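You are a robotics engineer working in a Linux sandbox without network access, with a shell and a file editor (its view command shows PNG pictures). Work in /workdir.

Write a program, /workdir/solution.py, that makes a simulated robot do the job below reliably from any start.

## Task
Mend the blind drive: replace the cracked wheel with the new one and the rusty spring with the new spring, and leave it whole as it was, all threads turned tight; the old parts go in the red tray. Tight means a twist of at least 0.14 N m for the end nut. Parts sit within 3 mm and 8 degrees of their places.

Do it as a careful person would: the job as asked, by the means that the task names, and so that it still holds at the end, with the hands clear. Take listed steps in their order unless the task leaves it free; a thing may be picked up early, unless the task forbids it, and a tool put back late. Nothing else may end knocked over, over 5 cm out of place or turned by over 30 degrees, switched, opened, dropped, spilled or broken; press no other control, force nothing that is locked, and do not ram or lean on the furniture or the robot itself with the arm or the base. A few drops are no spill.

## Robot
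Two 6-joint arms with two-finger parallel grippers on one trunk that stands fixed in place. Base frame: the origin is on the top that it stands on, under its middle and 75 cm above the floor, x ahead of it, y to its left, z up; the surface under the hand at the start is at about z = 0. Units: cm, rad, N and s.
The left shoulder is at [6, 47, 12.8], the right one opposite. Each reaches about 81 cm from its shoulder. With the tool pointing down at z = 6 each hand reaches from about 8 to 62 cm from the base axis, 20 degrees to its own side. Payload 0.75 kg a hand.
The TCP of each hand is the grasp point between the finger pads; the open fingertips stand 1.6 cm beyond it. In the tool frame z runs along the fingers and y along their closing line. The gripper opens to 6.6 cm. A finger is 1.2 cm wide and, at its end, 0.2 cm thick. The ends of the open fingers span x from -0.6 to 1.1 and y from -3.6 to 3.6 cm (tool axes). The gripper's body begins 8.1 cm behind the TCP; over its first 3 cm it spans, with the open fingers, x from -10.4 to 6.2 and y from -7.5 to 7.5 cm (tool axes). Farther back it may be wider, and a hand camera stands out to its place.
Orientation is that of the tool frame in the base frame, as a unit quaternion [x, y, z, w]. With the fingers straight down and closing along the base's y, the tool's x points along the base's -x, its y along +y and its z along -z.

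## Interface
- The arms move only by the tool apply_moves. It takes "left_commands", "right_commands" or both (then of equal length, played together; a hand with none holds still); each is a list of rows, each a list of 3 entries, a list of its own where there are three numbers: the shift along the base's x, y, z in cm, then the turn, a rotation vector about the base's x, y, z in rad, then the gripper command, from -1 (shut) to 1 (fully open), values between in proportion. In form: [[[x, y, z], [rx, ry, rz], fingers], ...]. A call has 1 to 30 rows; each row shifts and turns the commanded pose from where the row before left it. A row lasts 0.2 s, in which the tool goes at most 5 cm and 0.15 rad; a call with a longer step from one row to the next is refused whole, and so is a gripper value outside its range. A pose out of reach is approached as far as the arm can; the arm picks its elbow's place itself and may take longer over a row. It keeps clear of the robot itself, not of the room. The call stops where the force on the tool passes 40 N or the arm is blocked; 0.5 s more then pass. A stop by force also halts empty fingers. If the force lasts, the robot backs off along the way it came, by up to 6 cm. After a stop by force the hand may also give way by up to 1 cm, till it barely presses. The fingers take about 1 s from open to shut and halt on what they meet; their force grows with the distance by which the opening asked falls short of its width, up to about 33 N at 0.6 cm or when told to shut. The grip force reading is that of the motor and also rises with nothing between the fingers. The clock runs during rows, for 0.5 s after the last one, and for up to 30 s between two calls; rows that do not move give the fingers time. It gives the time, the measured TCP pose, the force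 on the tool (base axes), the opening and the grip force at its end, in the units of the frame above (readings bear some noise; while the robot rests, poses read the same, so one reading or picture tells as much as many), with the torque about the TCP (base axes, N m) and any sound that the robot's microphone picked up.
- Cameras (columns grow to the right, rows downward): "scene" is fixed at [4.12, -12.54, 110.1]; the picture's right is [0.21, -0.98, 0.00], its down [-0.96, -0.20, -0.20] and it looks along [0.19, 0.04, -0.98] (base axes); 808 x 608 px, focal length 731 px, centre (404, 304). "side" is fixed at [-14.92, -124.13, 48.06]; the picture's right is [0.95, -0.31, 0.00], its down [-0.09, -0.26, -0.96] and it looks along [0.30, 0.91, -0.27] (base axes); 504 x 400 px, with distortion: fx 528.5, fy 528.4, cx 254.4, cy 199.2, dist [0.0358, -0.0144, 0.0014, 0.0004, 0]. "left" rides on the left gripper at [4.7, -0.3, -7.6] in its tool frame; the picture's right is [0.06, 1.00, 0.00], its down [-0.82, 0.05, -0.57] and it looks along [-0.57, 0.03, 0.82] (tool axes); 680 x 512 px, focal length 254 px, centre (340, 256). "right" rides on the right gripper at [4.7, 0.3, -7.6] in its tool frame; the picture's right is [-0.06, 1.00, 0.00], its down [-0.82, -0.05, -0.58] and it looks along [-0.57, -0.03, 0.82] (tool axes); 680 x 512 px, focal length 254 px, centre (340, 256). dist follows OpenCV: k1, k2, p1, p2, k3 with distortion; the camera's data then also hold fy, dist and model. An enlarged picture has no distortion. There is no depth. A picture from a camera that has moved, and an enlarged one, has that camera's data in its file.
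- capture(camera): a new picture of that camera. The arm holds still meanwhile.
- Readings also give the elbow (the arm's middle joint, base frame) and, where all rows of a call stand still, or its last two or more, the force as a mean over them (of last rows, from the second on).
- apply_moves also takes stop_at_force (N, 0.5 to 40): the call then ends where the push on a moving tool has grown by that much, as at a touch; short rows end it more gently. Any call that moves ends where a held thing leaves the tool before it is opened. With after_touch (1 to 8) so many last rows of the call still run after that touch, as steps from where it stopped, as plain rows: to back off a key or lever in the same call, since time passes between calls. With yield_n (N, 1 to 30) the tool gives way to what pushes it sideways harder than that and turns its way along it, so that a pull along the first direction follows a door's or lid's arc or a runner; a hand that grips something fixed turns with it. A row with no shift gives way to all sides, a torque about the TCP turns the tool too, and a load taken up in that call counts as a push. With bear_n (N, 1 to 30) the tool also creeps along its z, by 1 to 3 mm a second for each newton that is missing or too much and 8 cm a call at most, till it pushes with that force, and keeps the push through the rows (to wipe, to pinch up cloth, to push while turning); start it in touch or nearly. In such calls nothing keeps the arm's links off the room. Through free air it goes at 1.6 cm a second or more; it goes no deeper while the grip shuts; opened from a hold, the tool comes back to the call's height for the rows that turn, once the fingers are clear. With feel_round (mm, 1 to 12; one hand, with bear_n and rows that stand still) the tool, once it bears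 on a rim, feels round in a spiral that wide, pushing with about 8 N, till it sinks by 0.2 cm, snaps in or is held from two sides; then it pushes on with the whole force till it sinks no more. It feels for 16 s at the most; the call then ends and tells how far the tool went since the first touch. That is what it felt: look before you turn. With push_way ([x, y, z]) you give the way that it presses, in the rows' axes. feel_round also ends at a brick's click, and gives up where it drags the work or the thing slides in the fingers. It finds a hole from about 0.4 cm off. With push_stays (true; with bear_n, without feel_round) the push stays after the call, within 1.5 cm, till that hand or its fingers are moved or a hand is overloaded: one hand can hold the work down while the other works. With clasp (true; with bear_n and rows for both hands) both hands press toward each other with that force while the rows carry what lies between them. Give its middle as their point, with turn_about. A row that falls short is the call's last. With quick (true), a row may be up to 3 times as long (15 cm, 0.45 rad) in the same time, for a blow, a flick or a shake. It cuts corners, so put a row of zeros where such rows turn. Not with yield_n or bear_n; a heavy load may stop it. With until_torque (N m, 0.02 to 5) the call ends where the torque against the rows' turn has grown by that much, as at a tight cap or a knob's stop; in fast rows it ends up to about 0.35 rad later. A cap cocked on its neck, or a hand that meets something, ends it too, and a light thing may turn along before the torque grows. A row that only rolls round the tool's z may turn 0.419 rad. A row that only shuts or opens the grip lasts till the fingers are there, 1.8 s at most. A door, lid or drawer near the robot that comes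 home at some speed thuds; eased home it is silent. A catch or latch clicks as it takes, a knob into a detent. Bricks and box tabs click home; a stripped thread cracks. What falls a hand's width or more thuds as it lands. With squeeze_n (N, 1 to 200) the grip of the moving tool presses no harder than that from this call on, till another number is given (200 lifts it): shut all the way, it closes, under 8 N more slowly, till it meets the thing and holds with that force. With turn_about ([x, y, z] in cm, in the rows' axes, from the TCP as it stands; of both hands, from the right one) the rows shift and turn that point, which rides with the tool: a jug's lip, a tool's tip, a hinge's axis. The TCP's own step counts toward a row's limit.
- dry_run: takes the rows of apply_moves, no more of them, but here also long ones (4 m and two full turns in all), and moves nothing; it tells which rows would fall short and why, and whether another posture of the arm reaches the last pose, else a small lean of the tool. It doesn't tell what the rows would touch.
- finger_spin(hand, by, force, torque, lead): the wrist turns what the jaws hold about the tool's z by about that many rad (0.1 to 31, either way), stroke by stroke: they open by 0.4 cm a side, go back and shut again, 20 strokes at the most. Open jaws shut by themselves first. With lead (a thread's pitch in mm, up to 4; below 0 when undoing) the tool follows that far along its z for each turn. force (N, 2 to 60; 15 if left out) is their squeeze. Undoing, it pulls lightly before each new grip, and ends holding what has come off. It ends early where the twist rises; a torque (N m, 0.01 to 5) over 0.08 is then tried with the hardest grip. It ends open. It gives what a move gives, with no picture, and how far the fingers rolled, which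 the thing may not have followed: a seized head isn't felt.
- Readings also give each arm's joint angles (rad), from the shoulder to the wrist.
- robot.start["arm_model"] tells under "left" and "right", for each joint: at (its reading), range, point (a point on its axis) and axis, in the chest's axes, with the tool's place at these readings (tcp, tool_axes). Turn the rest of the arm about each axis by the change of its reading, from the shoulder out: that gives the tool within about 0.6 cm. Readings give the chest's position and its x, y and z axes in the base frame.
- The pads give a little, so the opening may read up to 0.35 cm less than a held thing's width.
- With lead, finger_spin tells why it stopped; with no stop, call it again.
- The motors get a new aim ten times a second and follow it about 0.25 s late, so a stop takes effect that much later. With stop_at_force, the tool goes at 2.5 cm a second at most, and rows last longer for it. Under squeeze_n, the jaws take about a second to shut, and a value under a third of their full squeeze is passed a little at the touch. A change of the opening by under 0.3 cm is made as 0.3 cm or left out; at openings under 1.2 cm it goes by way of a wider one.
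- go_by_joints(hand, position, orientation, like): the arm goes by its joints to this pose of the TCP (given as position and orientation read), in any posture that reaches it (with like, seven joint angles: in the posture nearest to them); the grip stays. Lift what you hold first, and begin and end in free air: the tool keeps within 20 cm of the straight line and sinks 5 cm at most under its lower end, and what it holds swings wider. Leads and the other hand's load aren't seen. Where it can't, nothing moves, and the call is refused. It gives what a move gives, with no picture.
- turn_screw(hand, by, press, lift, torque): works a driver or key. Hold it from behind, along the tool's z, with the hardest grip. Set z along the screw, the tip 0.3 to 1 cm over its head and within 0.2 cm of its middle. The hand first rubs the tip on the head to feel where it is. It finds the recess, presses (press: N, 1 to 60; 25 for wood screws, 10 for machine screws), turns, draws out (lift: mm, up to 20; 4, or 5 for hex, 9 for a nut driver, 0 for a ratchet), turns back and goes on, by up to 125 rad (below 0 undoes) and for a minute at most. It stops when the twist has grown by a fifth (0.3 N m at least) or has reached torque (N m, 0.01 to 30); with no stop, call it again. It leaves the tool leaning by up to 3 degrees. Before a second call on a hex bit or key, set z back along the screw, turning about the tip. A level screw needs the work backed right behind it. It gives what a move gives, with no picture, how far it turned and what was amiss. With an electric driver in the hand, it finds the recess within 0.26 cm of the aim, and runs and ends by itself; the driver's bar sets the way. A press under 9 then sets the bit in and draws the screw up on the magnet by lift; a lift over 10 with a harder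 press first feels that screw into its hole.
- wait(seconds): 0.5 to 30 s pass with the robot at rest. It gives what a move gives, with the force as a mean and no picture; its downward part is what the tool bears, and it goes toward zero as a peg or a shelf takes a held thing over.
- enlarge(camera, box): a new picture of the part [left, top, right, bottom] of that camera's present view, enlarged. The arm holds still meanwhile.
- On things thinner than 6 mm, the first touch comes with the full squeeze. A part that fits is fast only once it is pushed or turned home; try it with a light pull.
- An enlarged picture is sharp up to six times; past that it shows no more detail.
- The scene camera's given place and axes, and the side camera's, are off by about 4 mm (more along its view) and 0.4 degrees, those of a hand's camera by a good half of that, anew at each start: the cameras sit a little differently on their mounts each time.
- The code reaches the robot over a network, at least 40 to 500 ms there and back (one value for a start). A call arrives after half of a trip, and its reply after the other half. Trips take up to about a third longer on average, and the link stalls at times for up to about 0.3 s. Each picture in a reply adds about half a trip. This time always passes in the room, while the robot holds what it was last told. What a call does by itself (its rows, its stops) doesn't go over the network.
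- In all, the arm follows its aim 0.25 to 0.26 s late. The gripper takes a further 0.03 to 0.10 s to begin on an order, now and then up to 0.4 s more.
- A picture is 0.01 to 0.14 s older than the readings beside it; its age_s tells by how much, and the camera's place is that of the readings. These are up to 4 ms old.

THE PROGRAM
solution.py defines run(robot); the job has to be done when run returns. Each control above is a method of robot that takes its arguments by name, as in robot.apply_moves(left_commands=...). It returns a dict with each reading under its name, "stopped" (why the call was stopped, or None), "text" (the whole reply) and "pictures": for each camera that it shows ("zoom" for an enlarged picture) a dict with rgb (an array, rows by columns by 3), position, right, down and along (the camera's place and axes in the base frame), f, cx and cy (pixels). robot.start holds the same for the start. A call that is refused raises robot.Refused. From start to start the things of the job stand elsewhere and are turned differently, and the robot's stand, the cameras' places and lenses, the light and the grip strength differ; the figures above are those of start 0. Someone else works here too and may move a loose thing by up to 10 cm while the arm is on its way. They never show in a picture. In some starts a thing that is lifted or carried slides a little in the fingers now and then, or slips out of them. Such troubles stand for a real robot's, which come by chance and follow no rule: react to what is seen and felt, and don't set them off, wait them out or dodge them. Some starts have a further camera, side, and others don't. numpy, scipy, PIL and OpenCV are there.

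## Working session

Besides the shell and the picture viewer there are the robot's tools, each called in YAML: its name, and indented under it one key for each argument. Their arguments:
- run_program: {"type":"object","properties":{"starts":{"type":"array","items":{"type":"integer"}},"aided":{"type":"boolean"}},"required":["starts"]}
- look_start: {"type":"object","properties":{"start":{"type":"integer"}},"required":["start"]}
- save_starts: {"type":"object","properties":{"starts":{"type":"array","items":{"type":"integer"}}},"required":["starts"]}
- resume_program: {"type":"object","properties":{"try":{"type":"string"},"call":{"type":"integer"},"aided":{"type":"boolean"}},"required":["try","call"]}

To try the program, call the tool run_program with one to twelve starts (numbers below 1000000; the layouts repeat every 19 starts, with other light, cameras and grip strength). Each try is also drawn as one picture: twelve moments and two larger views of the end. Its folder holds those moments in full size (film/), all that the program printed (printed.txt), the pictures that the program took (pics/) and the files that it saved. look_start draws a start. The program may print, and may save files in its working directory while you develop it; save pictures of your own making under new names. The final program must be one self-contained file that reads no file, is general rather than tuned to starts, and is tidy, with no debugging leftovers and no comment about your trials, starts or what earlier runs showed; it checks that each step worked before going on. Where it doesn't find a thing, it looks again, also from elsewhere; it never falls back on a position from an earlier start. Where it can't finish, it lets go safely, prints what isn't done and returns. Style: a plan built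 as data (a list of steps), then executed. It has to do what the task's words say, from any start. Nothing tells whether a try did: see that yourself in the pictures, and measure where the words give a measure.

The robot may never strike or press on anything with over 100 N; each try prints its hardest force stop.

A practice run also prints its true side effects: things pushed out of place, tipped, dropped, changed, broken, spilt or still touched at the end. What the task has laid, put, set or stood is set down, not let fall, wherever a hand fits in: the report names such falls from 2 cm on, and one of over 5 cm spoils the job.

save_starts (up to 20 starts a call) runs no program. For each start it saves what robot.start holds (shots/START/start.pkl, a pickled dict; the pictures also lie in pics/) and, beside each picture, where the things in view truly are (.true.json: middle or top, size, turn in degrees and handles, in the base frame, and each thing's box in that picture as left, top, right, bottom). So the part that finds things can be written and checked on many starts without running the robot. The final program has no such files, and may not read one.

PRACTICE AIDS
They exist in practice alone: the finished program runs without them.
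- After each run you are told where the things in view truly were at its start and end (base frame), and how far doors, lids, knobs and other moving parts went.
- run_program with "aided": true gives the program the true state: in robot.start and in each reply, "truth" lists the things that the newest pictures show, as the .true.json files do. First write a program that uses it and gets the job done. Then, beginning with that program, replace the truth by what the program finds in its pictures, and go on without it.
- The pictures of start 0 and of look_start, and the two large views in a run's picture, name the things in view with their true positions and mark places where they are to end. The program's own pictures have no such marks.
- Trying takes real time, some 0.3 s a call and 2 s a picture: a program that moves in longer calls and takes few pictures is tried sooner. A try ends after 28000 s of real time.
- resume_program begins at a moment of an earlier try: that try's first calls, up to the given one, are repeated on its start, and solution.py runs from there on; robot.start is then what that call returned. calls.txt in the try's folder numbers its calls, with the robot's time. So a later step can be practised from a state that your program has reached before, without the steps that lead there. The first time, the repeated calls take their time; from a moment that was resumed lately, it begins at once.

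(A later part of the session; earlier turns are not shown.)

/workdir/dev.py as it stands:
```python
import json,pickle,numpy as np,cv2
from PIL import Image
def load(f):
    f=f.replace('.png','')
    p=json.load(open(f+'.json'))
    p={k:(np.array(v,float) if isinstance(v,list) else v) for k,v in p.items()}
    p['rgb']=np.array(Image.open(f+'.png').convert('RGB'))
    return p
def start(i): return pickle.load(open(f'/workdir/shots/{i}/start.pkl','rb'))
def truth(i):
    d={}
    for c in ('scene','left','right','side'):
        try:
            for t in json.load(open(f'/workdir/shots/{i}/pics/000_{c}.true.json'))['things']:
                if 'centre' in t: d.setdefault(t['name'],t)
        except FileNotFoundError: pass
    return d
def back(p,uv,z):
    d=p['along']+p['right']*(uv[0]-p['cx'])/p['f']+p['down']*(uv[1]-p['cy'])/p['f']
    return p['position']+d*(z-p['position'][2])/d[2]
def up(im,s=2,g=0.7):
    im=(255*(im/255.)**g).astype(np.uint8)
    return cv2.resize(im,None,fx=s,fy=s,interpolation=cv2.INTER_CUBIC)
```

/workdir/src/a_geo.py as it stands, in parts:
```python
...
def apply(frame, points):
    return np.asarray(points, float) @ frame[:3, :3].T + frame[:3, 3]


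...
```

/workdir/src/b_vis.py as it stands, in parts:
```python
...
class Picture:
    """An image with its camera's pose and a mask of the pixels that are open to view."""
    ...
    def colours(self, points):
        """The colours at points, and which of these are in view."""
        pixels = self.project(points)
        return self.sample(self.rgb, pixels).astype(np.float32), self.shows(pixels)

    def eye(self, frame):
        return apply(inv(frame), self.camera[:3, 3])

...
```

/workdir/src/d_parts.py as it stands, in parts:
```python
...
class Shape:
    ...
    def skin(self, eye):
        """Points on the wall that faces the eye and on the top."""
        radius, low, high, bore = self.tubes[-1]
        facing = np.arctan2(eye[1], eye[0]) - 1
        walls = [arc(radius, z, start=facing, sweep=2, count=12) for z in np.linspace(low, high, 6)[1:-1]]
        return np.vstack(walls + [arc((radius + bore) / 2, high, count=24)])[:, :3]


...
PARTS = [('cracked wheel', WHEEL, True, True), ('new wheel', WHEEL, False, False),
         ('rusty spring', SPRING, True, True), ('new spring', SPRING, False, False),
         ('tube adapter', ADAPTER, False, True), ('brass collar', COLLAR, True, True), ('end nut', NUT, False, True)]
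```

View /workdir/runs/021_start5001/film.png

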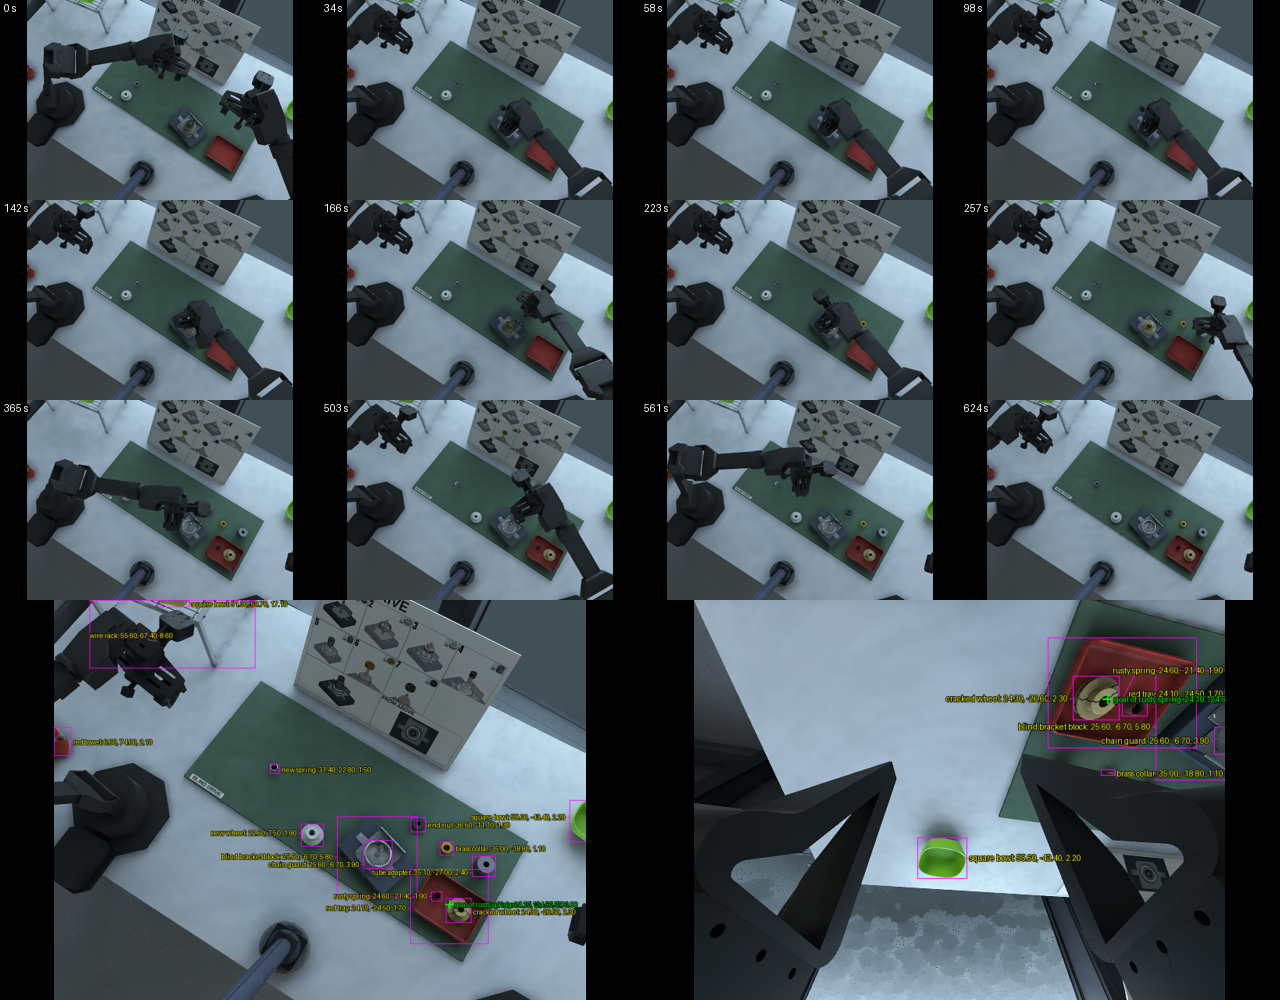

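```bash
cd /workdir; cat > tmp/col.py <<'E'
import sys; sys.path.insert(0,'/workdir')
from lib import *
import collections
from multiprocessing import Pool
SH={n:s for n,s,_,_ in PARTS}
def one(run):
    out=[]
    for f in sorted(glob.glob(run+'/v*.pkl')):
        d=pickle.load(open(f,'rb'))
        name=' '.join(d['tag'].split()[:2])
        if 'jpg' not in d or d['support']<.6 or not(name in SH or d['tag']=='block'): continue
        pic=Picture(cv2.imdecode(d['jpg'],1),d['focal'],d['centre'],d['camera'],cv2.imdecode(d['open'],0))
        if name in SH: P=SH[name].skin(pic.eye(d['pose']))
        else: P=np.array([(x,y,2.46) for x in(-3.2,3.2) for y in np.linspace(-1.5,3.5,12)]+[(x,y,2.19) for x in(-6,6) for y in(-4,-3,-2,2,3,4)]); name='plate'
        c,seen=pic.colours(apply(d['pose'],P))
        if name=='plate': c,seen=c[:24],seen[:24]
        if seen.any(): out.append((name,d['tag'].split()[-1],f[-7:-4],d['camera'][:3,3],d['camera'][:3,2],c[seen].mean(0),d['call']))
    return out
runs=sorted(glob.glob('/workdir/runs/019_*')+glob.glob('/workdir/runs/021_*')+glob.glob('/workdir/runs/016_*'))
with Pool(8) as p: R=dict(zip(runs,p.map(one,runs)))
pickle.dump(R,open('/workdir/tmp/col.pkl','wb'))
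E
nproc; time python3 tmp/col.py; python3 - <<'E'
import pickle,collections,numpy as np,glob
R=pickle.load(open('/workdir/tmp/col.pkl','rb'))
for run,rows in R.items():
    L={}
    with open(run+'/log.pkl','rb') as f:
        while True:
            try: e=pickle.load(f); L[e[0]]=e[2].get('camera')
            except EOFError: break
    D=collections.defaultdict(lambda:collections.defaultdict(list))
    for n,t,v,p,a,c,call in rows: D[L.get(call)][n].append(c[0]/c[2])
    for cam,d in D.items():
        print(run[-13:],str(cam)[:2],' '.join('%s %.2f-%.2f'%(n[0]+n.split()[-1][:3],min(d[n]),max(d[n])) for n in('plate','new wheel','new spring','tube adapter','end nut','cracked wheel','rusty spring','brass collar') if n in d))
E
```

```text
2
s/016_start24 ri ppla 0.75-0.89 nwhe 0.86-0.86 nspr 0.80-0.81 tada 0.77-0.83 enut 0.72-0.77 cwhe 1.34-1.45 rspr 1.53-1.80 bcol 1.58-2.23
s/016_start24 sc nwhe 0.85-0.85 nspr 0.82-0.82
s/016_start24 le ppla 0.75-0.75 nwhe 0.80-0.82
s/016_start28 le ppla 0.79-0.97 nwhe 0.85-0.86 nspr 0.79-0.81 tada 0.79-0.84 enut 0.75-0.80 cwhe 1.37-1.43 rspr 1.64-1.85 bcol 1.77-2.30
s/016_start28 ri ppla 0.84-0.85 cwhe 1.49-1.58 rspr 1.77-1.77
s/016_start28 sc nwhe 0.89-0.89 nspr 0.87-0.87
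s/016_start29 ri ppla 0.78-0.95 nwhe 0.87-0.88 nspr 0.80-0.82 tada 0.82-0.86 enut 0.75-0.80 cwhe 1.41-1.52 rspr 1.58-1.89 bcol 1.71-2.39
s/016_start29 sc nwhe 0.84-0.84
s/016_start29 le ppla 0.82-0.82 nwhe 0.87-0.88 nspr 0.82-0.82
s/016_start41 ri ppla 0.78-0.92 nwhe 0.88-0.90 nspr 0.84-0.85 tada 0.82-0.86 enut 0.76-0.81 cwhe 1.39-1.53 rspr 1.60-1.60 bcol 1.69-2.27
s/016_start41 sc nwhe 0.87-0.87 nspr 0.89-0.89
s/016_start41 le ppla 0.81-0.81 nwhe 0.86-0.86 nspr 0.81-0.82
s/016_start45 le ppla 0.78-0.95 nwhe 0.86-0.87 nspr 0.81-0.83 tada 0.79-0.84 enut 0.75-0.80 cwhe 1.37-1.41 rspr 1.59-1.76 bcol 1.82-2.24
s/016_start45 ri ppla 0.82-0.83 cwhe 1.36-1.41 rspr 1.75-1.77
s/016_start45 sc nwhe 0.80-0.80 nspr 0.76-0.76
s/016_start57 le ppla 0.76-0.89 nwhe 0.83-0.86 nspr 0.81-0.81 tada 0.77-0.82 enut 0.75-0.77 cwhe 1.33-1.40 rspr 1.54-1.87 bcol 1.65-2.12
s/016_start57 ri ppla 0.91-0.92 cwhe 1.46-1.52 rspr 1.90-1.90
s/016_start57 sc nwhe 0.92-0.92 nspr 0.90-0.90
/019_start101 le ppla 0.80-0.93 nwhe 0.86-0.87 nspr 0.83-0.83 tada 0.79-0.85 enut 0.77-0.80 cwhe 1.36-1.42 rspr 1.57-1.75 bcol 1.68-2.20
/019_start101 ri ppla 0.84-0.84 cwhe 1.50-1.55 rspr 1.87-1.89
/019_start101 sc nwhe 0.84-0.84 nspr 0.82-0.82
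/019_start122 le ppla 0.78-0.96 nwhe 0.85-0.87 nspr 0.81-0.82 tada 0.78-0.83 enut 0.75-0.78 cwhe 1.36-1.45 rspr 1.63-1.63 bcol 1.69-2.50
/019_start122 ri ppla 0.78-0.79 cwhe 1.41-1.45 rspr 1.74-1.79
/019_start122 sc nwhe 0.84-0.84 nspr 0.82-0.82
/019_start144 le ppla 0.76-0.80 nwhe 0.83-0.84 nspr 0.78-0.80 tada 0.77-0.82 enut 0.74-0.77 cwhe 1.31-1.36 rspr 1.52-1.71 bcol 1.62-2.09
/019_start144 ri ppla 0.77-0.78 cwhe 1.30-1.33 rspr 1.62-1.64
/019_start144 sc nwhe 0.88-0.88 nspr 0.85-0.85
/019_start164 ri ppla 0.73-0.88 nwhe 0.82-0.85 nspr 0.76-0.80 tada 0.74-0.81 enut 0.69-0.74 cwhe 1.28-1.41 rspr 1.49-1.78 bcol 1.57-2.61
/019_start164 sc nwhe 0.83-0.83
/019_start164 le ppla 0.75-0.76 nwhe 0.81-0.81
/019_start184 le ppla 0.81-0.96 nwhe 0.88-0.89 nspr 0.84-0.86 tada 0.81-0.87 enut 0.79-0.83 cwhe 1.40-1.45 rspr 1.60-1.76 bcol 1.74-2.37
/019_start184 sc nwhe 0.88-0.88 nspr 0.87-0.87 enut 0.80-0.81
/019_start184 ri ppla 0.75-0.75 cwhe 1.30-1.37 rspr 1.55-1.73
/019_start204 le ppla 0.66-0.81 nwhe 0.73-0.74 nspr 0.70-0.70 tada 0.67-0.71 enut 0.61-0.65 cwhe 1.15-1.22 rspr 1.32-1.48 bcol 1.49-2.32
/019_start204 ri ppla 0.75-0.76 cwhe 1.37-1.45 rspr 1.81-1.81 bcol 1.57-2.05
/019_start204 sc nwhe 0.84-0.84 nspr 0.83-0.83 cwhe 1.40-1.40
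/019_start224 le ppla 0.72-0.87 nwhe 0.80-0.81 nspr 0.75-0.76 tada 0.73-0.78 enut 0.69-0.72 cwhe 1.26-1.32 rspr 1.47-1.72 bcol 1.58-2.17
/019_start224 ri ppla 0.79-0.79 cwhe 1.33-1.44 rspr 1.74-1.79
/019_start224 sc nwhe 0.94-0.94 nspr 0.92-0.92 cwhe 1.58-1.58
/019_start244 le ppla 0.73-0.79 tada 0.75-0.79 enut 0.72-0.73 cwhe 1.27-1.29 rspr 1.49-1.75 bcol 1.62-2.08
/019_start244 ri ppla 0.89-0.89 rspr 1.75-1.84
/019_start264 le ppla 0.79-0.91 nwhe 0.86-0.87 nspr 0.82-0.82 tada 0.79-0.84 enut 0.77-0.80 cwhe 1.36-1.44 rspr 1.55-1.83 bcol 1.64-2.26
/019_start264 ri ppla 0.84-0.85 cwhe 1.41-1.46 rspr 1.82-1.83
/019_start264 sc nwhe 0.90-0.90
/019_start284 le ppla 0.75-0.91 tada 0.75-0.80 enut 0.72-0.75 cwhe 1.28-1.30 rspr 1.50-1.63 bcol 1.55-2.07
/019_start284 ri ppla 0.82-0.82 rspr 1.93-1.98
/019_start306 le ppla 0.82-0.99 tada 0.82-0.88 enut 0.79-0.83 cwhe 1.40-1.42 rspr 1.64-1.94 bcol 1.62-2.33
/019_start306 ri ppla 0.86-0.87
/019_start327 ri ppla 0.76-0.93 nwhe 0.85-0.86 nspr 0.80-0.81 tada 0.79-0.83 enut 0.72-0.78 cwhe 1.33-1.46 rspr 1.51-1.51 bcol 1.62-2.29
/019_start327 sc nwhe 0.79-0.79 nspr 0.76-0.76
/019_start327 le ppla 0.83-0.84 nwhe 0.88-0.88 nspr 0.84-0.84
021_start4997 le ppla 0.77-0.93 nwhe 0.84-0.85 nspr 0.81-0.81 tada 0.78-0.84 enut 0.75-0.78 cwhe 1.35-1.42 rspr 1.55-1.89 bcol 1.66-2.28
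021_start4997 ri ppla 0.96-0.96 cwhe 1.54-1.58 rspr 1.97-2.08
021_start4997 sc nwhe 0.84-0.84 nspr 0.84-0.84
021_start4998 le ppla 0.81-0.95 nwhe 0.89-0.91 nspr 0.84-0.85 tada 0.83-0.88 enut 0.79-0.83 cwhe 1.41-1.47 rspr 1.64-1.81 bcol 1.59-2.28
021_start4998 ri ppla 0.81-0.82 cwhe 1.39-1.44 rspr 1.65-1.65
021_start4998 sc nwhe 0.91-0.91
021_start4999 le ppla 0.76-0.91 nwhe 0.84-0.86 nspr 0.81-0.81 tada 0.78-0.82 enut 0.74-0.77 cwhe 1.35-1.40 rspr 1.56-1.87 bcol 1.70-2.27
021_start4999 ri ppla 0.78-0.78 cwhe 1.36-1.42 rspr 1.60-1.81
021_start4999 sc nwhe 0.85-0.85 bcol 2.70-2.75
021_start5000 ri ppla 0.75-0.89 nwhe 0.85-0.87 nspr 0.77-0.79 tada 0.79-0.83 enut 0.72-0.77 cwhe 1.34-1.44 rspr 1.51-1.81 bcol 1.59-2.20
021_start5000 sc nwhe 0.83-0.83 nspr 0.81-0.81
021_start5000 le ppla 0.76-0.76 nwhe 0.81-0.81 nspr 0.73-0.74
021_start5001 ri ppla 0.99-1.16 nwhe 1.10-1.11 tada 1.04-1.08 enut 1.00-1.03 cwhe 1.76-1.90 rspr 2.04-2.54 bcol 2.29-3.21
021_start5001 sc nwhe 0.87-0.88
021_start5001 le ppla 0.78-0.79 nwhe 0.83-0.83
021_start5002 ri ppla 0.82-0.97 nwhe 0.92-0.95 nspr 0.86-0.88 tada 0.87-0.91 enut 0.81-0.86 cwhe 1.47-1.61 rspr 1.70-1.97 bcol 1.76-2.55
021_start5002 sc nwhe 0.84-0.84 nspr 0.81-0.81 bcol 2.49-2.49
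021_start5002 le ppla 0.81-0.82 nwhe 0.87-0.87
021_start5003 le ppla 0.76-0.93 nwhe 0.82-0.84 nspr 0.79-0.79 tada 0.76-0.80 enut 0.72-0.76 cwhe 1.32-1.37 rspr 1.53-1.69 bcol 1.62-2.24
021_start5003 ri ppla 0.73-0.73 cwhe 1.30-1.35 rspr 1.63-1.65
021_start5003 sc nwhe 0.87-0.87
021_start5004 le ppla 0.83-0.90 tada 0.84-0.88 enut 0.80-0.85 cwhe 1.43-1.51 rspr 1.70-1.70 bcol 1.70-2.45
021_start5004 sc nwhe 0.83-0.83 rspr 1.74-1.74
021_start5004 ri ppla 0.82-0.84 cwhe 1.39-1.45 rspr 1.62-1.83
021_start5005 le ppla 0.80-0.97 nwhe 0.87-0.90 nspr 0.84-0.84 tada 0.81-0.86 enut 0.78-0.81 cwhe 1.40-1.47 rspr 1.65-1.86 bcol 1.70-2.33
021_start5005 ri ppla 0.74-0.75 cwhe 1.33-1.35 rspr 1.62-1.67
021_start5005 sc nwhe 0.89-0.89 nspr 0.85-0.85
021_start5006 le ppla 0.73-0.90 nwhe 0.79-0.80 nspr 0.74-0.74 tada 0.72-0.78 enut 0.68-0.71 cwhe 1.27-1.33 rspr 1.53-1.78 bcol 1.63-2.21
021_start5006 ri ppla 0.78-0.79 cwhe 1.44-1.48 rspr 1.66-1.85
021_start5006 sc nwhe 0.83-0.83 nspr 0.80-0.80
021_start5007 ri ppla 0.74-0.88 nwhe 0.84-0.85 nspr 0.78-0.80 tada 0.79-0.82 enut 0.70-0.76 cwhe 1.34-1.48 rspr 1.54-1.82 bcol 1.63-2.40
021_start5007 sc nwhe 0.90-0.91 nspr 0.89-0.89
021_start5007 le ppla 0.78-0.79 nwhe 0.85-0.85 nspr 0.79-0.81
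021_start5008 le ppla 0.76-0.82 nwhe 0.85-0.85 nspr 0.80-0.86 tada 0.78-0.83 enut 0.75-0.78 cwhe 1.34-1.40 rspr 1.57-1.77 bcol 1.68-2.23
021_start5008 ri ppla 0.86-0.88 cwhe 1.44-1.47 rspr 1.77-1.81
021_start5008 sc nwhe 0.80-0.80 nspr 0.78-0.78 enut 0.72-0.72
real	0m20.740s
user	0m36.446s
sys	0m2.787s
```

```bash
cd /workdir; ls runs/021_start5001/pics | head -8; cat > tmp/col2.py <<'E'
import pickle,collections,numpy as np,glob
from PIL import Image
R=pickle.load(open('/workdir/tmp/col.pkl','rb'))
def white(rgb):
    p=rgb[::4,::4].reshape(-1,3).astype(float)+1; b=p.min(1); p=p[(b>np.percentile(b,70))&(p.max(1)<250)]
    return np.median(p/p.mean(1,keepdims=True),0)
A=collections.defaultdict(list)
for run,rows in R.items():
    L={}
    with open(run+'/log.pkl','rb') as f:
        while True:
            try: e=pickle.load(f); L[e[0]]=e[2].get('camera')
            except EOFError: break
    W={c:white(np.array(Image.open(run+f'/pics/000_{c}.png').convert('RGB'))) for c in('left','right','scene')}
    for n,t,v,p,a,c,call in rows:
        cam=L.get(call)
        if cam: A[n,cam].append((c[0]/W[cam][0]/(c[2]/W[cam][2]),run[-4:]))
    print(run[-5:],{c:round(w[0]/w[2],2) for c,w in W.items()},{c:round(w[1]**2/w[2]/w[0],2) for c,w in W.items()})
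for k in sorted(A): print(k,len(A[k]),'%.2f %s'%min(A[k]),'%.2f %s'%max(A[k]))
E
python3 tmp/col2.py | sed 's/np.float64//g'
```

```text
000_left.json
000_left.png
000_right.json
000_right.png
000_scene.json
000_scene.png
000_side.json
000_side.png
art24 {'left': (0.76), 'right': (0.79), 'scene': (0.79)} {'left': (1.02), 'right': (1.01), 'scene': (1.05)}
art28 {'left': (0.81), 'right': (0.85), 'scene': (0.84)} {'left': (1.02), 'right': (1.05), 'scene': (1.01)}
art29 {'left': (0.9), 'right': (0.82), 'scene': (0.8)} {'left': (1.05), 'right': (1.02), 'scene': (1.02)}
art41 {'left': (0.89), 'right': (0.82), 'scene': (0.83)} {'left': (1.07), 'right': (1.02), 'scene': (1.01)}
art45 {'left': (0.81), 'right': (0.77), 'scene': (0.75)} {'left': (1.05), 'right': (1.03), 'scene': (1.05)}
art57 {'left': (0.79), 'right': (0.9), 'scene': (0.86)} {'left': (1.0), 'right': (1.03), 'scene': (1.0)}
rt101 {'left': (0.82), 'right': (0.83), 'scene': (0.79)} {'left': (1.03), 'right': (1.05), 'scene': (1.03)}
rt122 {'left': (0.82), 'right': (0.78), 'scene': (0.78)} {'left': (1.04), 'right': (1.03), 'scene': (1.03)}
rt144 {'left': (0.79), 'right': (0.72), 'scene': (0.82)} {'left': (1.02), 'right': (1.04), 'scene': (1.06)}
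rt164 {'left': (0.86), 'right': (0.76), 'scene': (0.81)} {'left': (1.07), 'right': (0.99), 'scene': (1.05)}
rt184 {'left': (0.84), 'right': (0.78), 'scene': (0.82)} {'left': (1.04), 'right': (1.07), 'scene': (1.04)}
rt204 {'left': (0.7), 'right': (0.78), 'scene': (0.79)} {'left': (1.08), 'right': (1.04), 'scene': (1.03)}
rt224 {'left': (0.76), 'right': (0.78), 'scene': (0.88)} {'left': (1.05), 'right': (1.03), 'scene': (1.0)}
rt244 {'left': (0.76), 'right': (0.87), 'scene': (0.79)} {'left': (1.04), 'right': (1.05), 'scene': (1.02)}
rt264 {'left': (0.82), 'right': (0.8), 'scene': (0.84)} {'left': (1.01), 'right': (1.0), 'scene': (1.0)}
rt284 {'left': (0.82), 'right': (0.81), 'scene': (0.8)} {'left': (1.06), 'right': (1.02), 'scene': (1.02)}
rt306 {'left': (0.84), 'right': (0.84), 'scene': (0.8)} {'left': (1.02), 'right': (1.02), 'scene': (1.02)}
rt327 {'left': (0.91), 'right': (0.79), 'scene': (0.74)} {'left': (1.06), 'right': (1.03), 'scene': (1.05)}
t4997 {'left': (0.8), 'right': (0.93), 'scene': (0.79)} {'left': (1.04), 'right': (1.05), 'scene': (1.03)}
t4998 {'left': (0.84), 'right': (0.77), 'scene': (0.83)} {'left': (1.02), 'right': (1.04), 'scene': (1.03)}
t4999 {'left': (0.8), 'right': (0.77), 'scene': (0.79)} {'left': (1.03), 'right': (1.05), 'scene': (1.04)}
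t5000 {'left': (0.82), 'right': (0.78), 'scene': (0.78)} {'left': (1.05), 'right': (1.06), 'scene': (1.03)}
t5001 {'left': (0.86), 'right': (1.0), 'scene': (0.81)} {'left': (1.05), 'right': (0.96), 'scene': (1.04)}
t5002 {'left': (0.83), 'right': (0.86), 'scene': (0.77)} {'left': (1.05), 'right': (1.02), 'scene': (1.05)}
t5003 {'left': (0.79), 'right': (0.73), 'scene': (0.81)} {'left': (1.03), 'right': (1.08), 'scene': (1.03)}
t5004 {'left': (0.86), 'right': (0.77), 'scene': (0.77)} {'left': (1.09), 'right': (1.04), 'scene': (1.02)}
t5005 {'left': (0.84), 'right': (0.73), 'scene': (0.83)} {'left': (1.02), 'right': (0.89), 'scene': (1.03)}
t5006 {'left': (0.76), 'right': (0.8), 'scene': (0.77)} {'left': (1.07), 'right': (1.04), 'scene': (1.08)}
t5007 {'left': (0.89), 'right': (0.79), 'scene': (0.84)} {'left': (1.04), 'right': (1.03), 'scene': (1.03)}
t5008 {'left': (0.81), 'right': (0.8), 'scene': (0.75)} {'left': (1.04), 'right': (1.01), 'scene': (1.04)}
('brass collar', 'left') 209 1.89 4998 3.29 t204
('brass collar', 'right') 95 2.00 rt24 3.42 t164
('brass collar', 'scene') 4 3.24 5002 3.47 4999
('cracked wheel', 'left') 145 1.57 t284 1.77 4997
('cracked wheel', 'right') 117 1.63 rt57 1.89 5001
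('cracked wheel', 'scene') 4 1.77 t204 1.80 t224
('end nut', 'left') 468 0.86 t204 0.99 rt28
('end nut', 'right') 205 0.90 5007 1.03 5001
('end nut', 'scene') 4 0.95 5008 0.98 t184
('new spring', 'left') 37 0.88 5000 1.07 5008
('new spring', 'right') 16 0.98 rt29 1.04 t164
('new spring', 'scene') 19 1.02 rt45 1.08 rt41
('new wheel', 'left') 146 0.94 t164 1.08 4998
('new wheel', 'right') 50 1.06 5007 1.11 t164
('new wheel', 'scene') 56 1.03 t164 1.09 4998
('plate', 'left') 847 0.88 t164 1.20 rt28
('plate', 'right') 401 0.95 5007 1.18 t327
('rusty spring', 'left') 40 1.83 t284 2.35 4997
('rusty spring', 'right') 52 1.91 t327 2.53 5001
('rusty spring', 'scene') 1 2.27 5004 2.27 5004
('tube adapter', 'left') 198 0.92 t284 1.05 4998
('tube adapter', 'right') 83 0.97 t164 1.07 5001
```

```bash
cd /workdir; grep -n "new wheel" -A1 runs/021_start5004/trace.txt | cut -c1-170 | head -50; echo; grep -n "brass collar" -A3 runs/021_start5008/trace.txt | cut -c1-170 | sed -n 1,75p
```

```text
267:[235] ===== new wheel unknown -> pin
268-[236] r move [ 27.74 -43.7   21.  ]  miss [-3.2 -1.1  1.8 -0.1 -0.7  0.3] F [ 1.  0. -3.] open 6.59
269:[238]    see new wheel find_part 0.83 234 at [10.9  28.43  0.54] tilt [-0.1  0. ] off [-1.  -0.2  0.2 -0.  -0.1 -0. ]
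270:[238]    see new wheel find_part 0.83 234 at [10.89 28.43  0.56] tilt [-0.1  0. ] off [-1.1 -0.2  0.4 10.9  6.2 -0. ]
271:[238] ===== new wheel table -> pin
272-[239] l move [11.17 28.35  7.  ]  miss [-0.4 -0.3 -2.5  0.8  0.2  0. ] F [ 2. -0.  2.] open 6.59
273:[240]    see new wheel inspect 0.21 55 at [12.26 24.64 -0.29] tilt [ 0.1 -0.1] off [ 12.6 -38.1  -8.    0.1   0.1   0. ]
274:[240]    see new wheel inspect 0.25 66 at [12.48 24.78 -0.25] tilt [ -1.8 -11.4] off [ 14.8 -36.7  -7.6   0.5   4.4   0.8]
275-[240] ===== recover
--
278:[242] ===== new wheel unknown -> pin
279-[243] l move [27.74 43.72 21.  ]  miss [-1.5  0.3 -3.   0.2  0.5 -0.2] F [-2. -1. -1.] open 6.59
280:[245]    see new wheel find_part 0.21 59 at [22.29 17.09  0.66] tilt [0.  1.5] off [ 3.5  2.8 -0.5 -1.5  0.  -0. ]
281:[245]    see new wheel find_part 0.25 79 at [22.88 16.87  0.73] tilt [-12.6   2.7] off [ 9.4  0.5  0.2 -2.6 -0.1 -0.6]
282-[247] l move [32.74 38.74 22.  ]  miss [-0.5  1.6 -1.   0.1  0.  -0.1] F [-2.  1. -2.] open 6.59
--
293:[264] ===== new wheel unknown -> pin
294-[265] r move [ 27.74 -43.7   21.  ]  miss [-1.1 -0.1  4.3  0.2 -0.9  0.4] F [3. 1. 2.] open 6.59
--
306:[285] ===== new wheel unknown -> pin
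307-[286] r move [ 27.74 -43.7   21.  ]  miss [-1.5 -0.2  2.9  0.1 -0.9  0.4] F [3. 1. 2.] open 6.59
308:[288]    see new wheel find_part 0.22 61 at [22.38 17.08  0.49] tilt [-1.   1.5] off [-2.   0.1 -1.  -1.5 -1.   0. ]
309:[288]    see new wheel find_part 0.22 63 at [22.99 16.91  0.63] tilt [-13.1  -0.3] off [ 4.1 -1.6  0.5  0.3 -0.6  0.1]
310-[290] l move [32.74 38.74 22.  ]  miss [ 0.7  1.  -4.2  0.1  1.   0.1] F [-3.  1. -2.] open 6.59
--
321:[307] ===== new wheel unknown -> pin
322-[308] r move [ 27.74 -43.7   21.  ]  miss [-0.2  0.2  2.5  0.2 -0.5  0.1] F [4. 2. 2.] open 6.59
323:[310]    see new wheel find_part 0.25 71 at [47.19 46.75  0.37] tilt [ 0.2 -7.6] off [ 2.3  0.4 -2.3  7.6  0.2 -0.1]
324:[310]    see new wheel find_part 0.23 63 at [46.83 47.25  0.51] tilt [-7.8 12.9] off [-1.3  5.4 -0.8 -2.1 -1.6  0.1]
325:[311]    see new wheel find_part 0.23 66 at [22.34 17.02  0.59] tilt [-0.8  3.2] off [ 7.  -5.  -0.3 -3.2 -0.8 -0. ]
326:[311]    see new wheel find_part 0.20 65 at [21.86 16.85  0.5 ] tilt [-11.9   3.6] off [ 2.3 -6.7 -1.1 -3.5  0.6 -0.8]
327:[313]    see new wheel find_part 0.25 70 at [22.4  17.07  0.56] tilt [-5.2  2.4] off [ 4.2  1.6 -1.5 -2.4 -5.2  0. ]
328:[313]    see new wheel find_part 0.21 60 at [21.68 16.98  0.65] tilt [11.5 -2.5] off [-3.   0.8 -0.6  2.5 -1.  -0.5]
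329-[314] l move [32.74 38.74 22.  ]  miss [ 0.4  0.2 -2.4  0.2  0.6 -0.3] F [-3.  1. -2.] open 6.59
--
340:[331] ===== new wheel unknown -> pin
341-[332] r move [ 27.74 -43.7   21.  ]  miss [-0.1  0.2  2.3  0.1 -0.5 -0.1] F [2. 1. 1.] open 6.59
342:[334]    see new wheel find_part 0.19 53 at [36.06 23.1   0.53] tilt [ 0.9 -1.1] off [ 4.8 -5.7 -1.2  1.1  0.9 -0. ]
343:[334]    see new wheel find_part 0.21 59 at [36.05 23.61  0.59] tilt [4.9 9.1] off [ 4.7 -0.7 -0.6  1.7 -1.4  0.1]
344-[336] l move [32.74 38.74 22.  ]  miss [ 0.3  0.5 -1.8  0.2  0.5 -0.3] F [-3.  1. -2.] open 6.59
--
355:[353] ===== new wheel unknown -> pin
356-[354] r move [ 27.74 -43.7   21.  ]  miss [-1.8  0.2  2.1  0.1 -0.8  0.3] F [2. 1. 2.] open 6.59
357:[357]    see new wheel find_part 0.24 67 at [22.3  17.06  0.66] tilt [0.1 2.5] off [ 3.8  1.3 -0.3 -2.5  0.1  0. ]
358:[357]    see new wheel find_part 0.23 65 at [21.85 17.62  0.71] tilt [  6.  -13.6] off [-0.7  6.9  0.2  2.8 -0.1 -0.3]
359-[358] l move [32.74 38.74 22.  ]  miss [ 0.9  0.7 -0.7  0.   0.4 -0.1] F [-2.  2. -2.] open 6.59
--
370:[375] ===== new wheel unknown -> pin
371-[376] r move [ 27.74 -43.7   21.  ]  miss [ 0.7  1.6  3.   0.1 -0.5  0.3] F [3. 1. 1.] open 6.59

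95:[86] ===== brass collar pin -> table
96-[87] l move [37.86  9.23 14.11]  miss [-0.1  0.2 -1.9 -0.1  0.2 -0.1] F [ 0. -0.  1.] open 6.58
97-[88]    see block 0.99 399 at [37.79  9.15  0.62] tilt [0.1 0.1] off [-0.5 -0.6  0.2 -0.1  0.1  0. ]
98:[88]    see brass collar see_on_pin 0.80 206 at [37.83  9.19  8.27] tilt [-0.1  0.2] off [ 0.1 -0.1  0.3 -0.2 -0.1  0. ]
99-[89] l move [37.82  9.2  12.27]  miss [ 0.4 -1.  -1.3  0.1  0.1  0.2] F [-0.  0.  2.] open 3.87
100-[90] l move [37.82  9.2  11.07]  miss [ 0.6 -0.5  0.5  0.2  0.1  0.1] F [ 1. -0.  1.] open 3.87
101-[91] l move [37.82  9.2  10.37]  miss [ 0.3 -0.4 -0.3 -0.1 -0.2 -0.1] F [ 1. -0.  2.] open 3.87
--
107:[95] ===== brass collar pin -> table
108-[96] l move [37.82  9.2  14.11]  miss [-1.3 -0.7 -2.5  0.3  0.1  0. ] F [ 4. -5.  2.] open 6.6
109-[97]    see block 0.99 398 at [37.8   9.2   0.61] tilt [0. 0.] off [-0.2  0.1  0.1 -0.   0.   0. ]
110:[97]    see brass collar see_on_pin 0.79 204 at [37.82  9.2   8.26] tilt [-0.2  0.2] off [ 0.1 -0.  -0.1 -0.2 -0.2  0. ]
111-[98] l move [37.8   9.2  12.27]  miss [ 0.1  0.5 -0.5 -0.1  0.1 -0.3] F [ 0. -0.  1.] open 3.9
112-[99] l move [37.8   9.2  11.07]  miss [ 0.2  0.5  0.9 -0.1 -0.   0.1] F [ 1. -0.  2.] open 3.9
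113-[100] l move [37.8   9.2  10.37]  miss [ 0.6  0.2  0.3 -0.1 -0.2  0.1] F [0. 0. 1.] open 3.9
--
121:[107]    see brass collar see_in_hand 0.93 236 at [37.85  9.09 14.66] tilt [-0.  0.] off [ 0.7 -0.5 -0.1 -0.   0.   0. ]
122:[107]    see brass collar see_in_hand 0.93 236 at [37.85  9.09 14.66] tilt [-0.  0.] off [ 0.7 -0.5 -0.1 -8.8 -7.3 -0. ]
123:[107] ===== brass collar hand -> table
124-[108]    spot [26.8 22.8  0.6]
125-[109] l move [26.71 22.89  6.73]  miss [-0.3 -0.4  3.6 -0.2 -0.1  0. ] F [0. 0. 2.] open 2.47
126-[110] l move [26.71 22.89  3.23]  miss [ 0.2  2.3 -1.5  0.1 -0.2 -0. ] F [ 1. -1.  1.] open 2.47
--
133:[118]    see brass collar inspect 0.88 275 at [26.83 22.64  0.56] tilt [0.1 0.1] off [-0.5 -0.4 -0.1 -0.1  0.1 -0. ]
134:[118]    see brass collar inspect 0.89 276 at [26.83 22.64  0.57] tilt [0.2 0.1] off [ -0.5  -0.4  -0.1  -0.1 -12.4   0.1]
135-[118] ===== tube adapter pin -> table
136-[119] l move [37.8   9.19 14.11]  miss [-0.  -1.2 -5.1 -0.   0.1 -0.2] F [ 1. -1.  2.] open 6.58
137-[120]    see block 0.99 400 at [37.83  9.19  0.59] tilt [-0.  0.] off [ 0.3  0.1 -0.1 -0.  -0.   0. ]
--
421:[369] ===== brass collar table -> pin
422-[370] l move [26.83 22.64  7.  ]  miss [-0.3  2.1  2.  -0.3 -0.  -0.2] F [ 0. -1.  2.] open 6.6
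423:[371]    see brass collar inspect 0.88 274 at [26.79 22.65  0.59] tilt [ 0.1 -0. ] off [-0.4  0.1  0.3  0.   0.1 -0. ]
424:[371]    see brass collar inspect 0.88 273 at [26.79 22.65  0.59] tilt [ 0.2 -0. ] off [ -0.4   0.1   0.3   0.  -12.4   0.1]
425-[372] l move [26.79 22.65  3.74]  miss [ 0.4  0.   0.6  0.1 -0.2 -0.2] F [0. 0. 2.] open 3.95
426-[373] l move [26.79 22.65  3.32]  miss [-0.   0.7 -0.2  0.  -0.1  0.1] F [ 0. -1.  2.] open 3.95
427-[374] l move [26.79 22.65  2.72]  miss [-0.5  0.3 -0.5 -0.   0.1 -0.3] F [ 0. -0.  2.] open 3.95
--
431:[377] ===== brass collar hand -> pin
432-[378] l move [37.74  9.17 16.49]  miss [ 1.8 -2.8 -7.   0.6  0.5 -0.3] F [-5.  6. -2.] open 2.47
433-[379]    see block 0.98 318 at [37.73  9.17  0.61] tilt [ 0.  -0.1] off [ 0.1 -0.1  0.1  0.1  0.   0. ]
434:[379]    see brass collar see_in_hand 0.95 244 at [37.93  8.85 13.94] tilt [ 0.6 -0.4] off [ 0.6 -0.3 -0.2 -0.2  0.2  0. ]
435:[379]    see brass collar see_in_hand 0.95 244 at [37.93  8.85 13.94] tilt [ 0.7 -0.4] off [ 0.6 -0.3 -0.2  8.8  7.2 -0.1]
436-[380] l move [37.69  9.18 14.01]  miss [-0.1  1.2 -0.6 -0.1  0.1  0.2] F [ 5. -6.  1.] open 2.47
437-[381] l move [37.69  9.18 13.41]  miss [-0.5  1.5  0.4  0.2  0.1 -0. ] F [-1.  2.  0.] open 2.47
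438-[382]    see block 0.99 268 at [37.76  9.17  0.6 ] tilt [ 0.  -0.1] off [ 0.2 -0.1  0.   0.1  0.  -0. ]
439:[382]    see brass collar see_in_hand 0.92 237 at [37.65  9.27 11.64] tilt [ 0.1 -0.4] off [-0.   0.   0.   0.1  0.  -0. ]
440:[382]    see brass collar see_in_hand 0.92 237 at [37.65  9.27 11.64] tilt [ 0.1 -0.4] off [-0.   0.   0.  -8.9 -7.1 -0. ]
441-[383] l move [37.69  9.18 13.21]  miss [ 0.4  0.   1.1  0.1 -0.   0.1] F [ 0. -1.  2.] open 2.47
442-[384] l move [37.69  9.18 13.01]  miss [-0.4 -0.5 -2.2 -0.2 -0.  -0.3] F [ 3. -3.  2.] open 2.47
443-[385] l move [37.69  9.18 12.91]  miss [-0.9  0.3 -0.7  0.1  0.2 -0.2] F [-4.  4. -1.] open 2.47
--
454:[396] ===== brass collar likely pin -> pin
455-[397] l move [37.74  9.16 14.11]  miss [ 0.1  0.2  1.2 -0.2 -0.2  0. ] F [-4.  3. -0.] open 6.55
456-[398]    see block 0.99 399 at [37.71  9.17  0.59] tilt [ 0. -0.] off [-0.2  0.1 -0.1  0.   0.   0. ]
457:[398]    see brass collar see_on_pin 0.74 189 at [37.71  9.14  8.26] tilt [-0.1  0.4] off [-0.5 -0.   0.7 -0.4 -0.1 -0. ]
458-[398] ===== end nut table -> pin
459-[399] l move [25.92 15.03  7.  ]  miss [-1.   0.6  1.1 -0.3 -0.2 -0.3] F [-1. -0.  2.] open 6.55
460-[400]    see end nut inspect 0.75 189 at [25.87 15.1   0.74] tilt [0.  0.6] off [-0.5  0.6  0.4 -0.6  0.  -0.5]
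```

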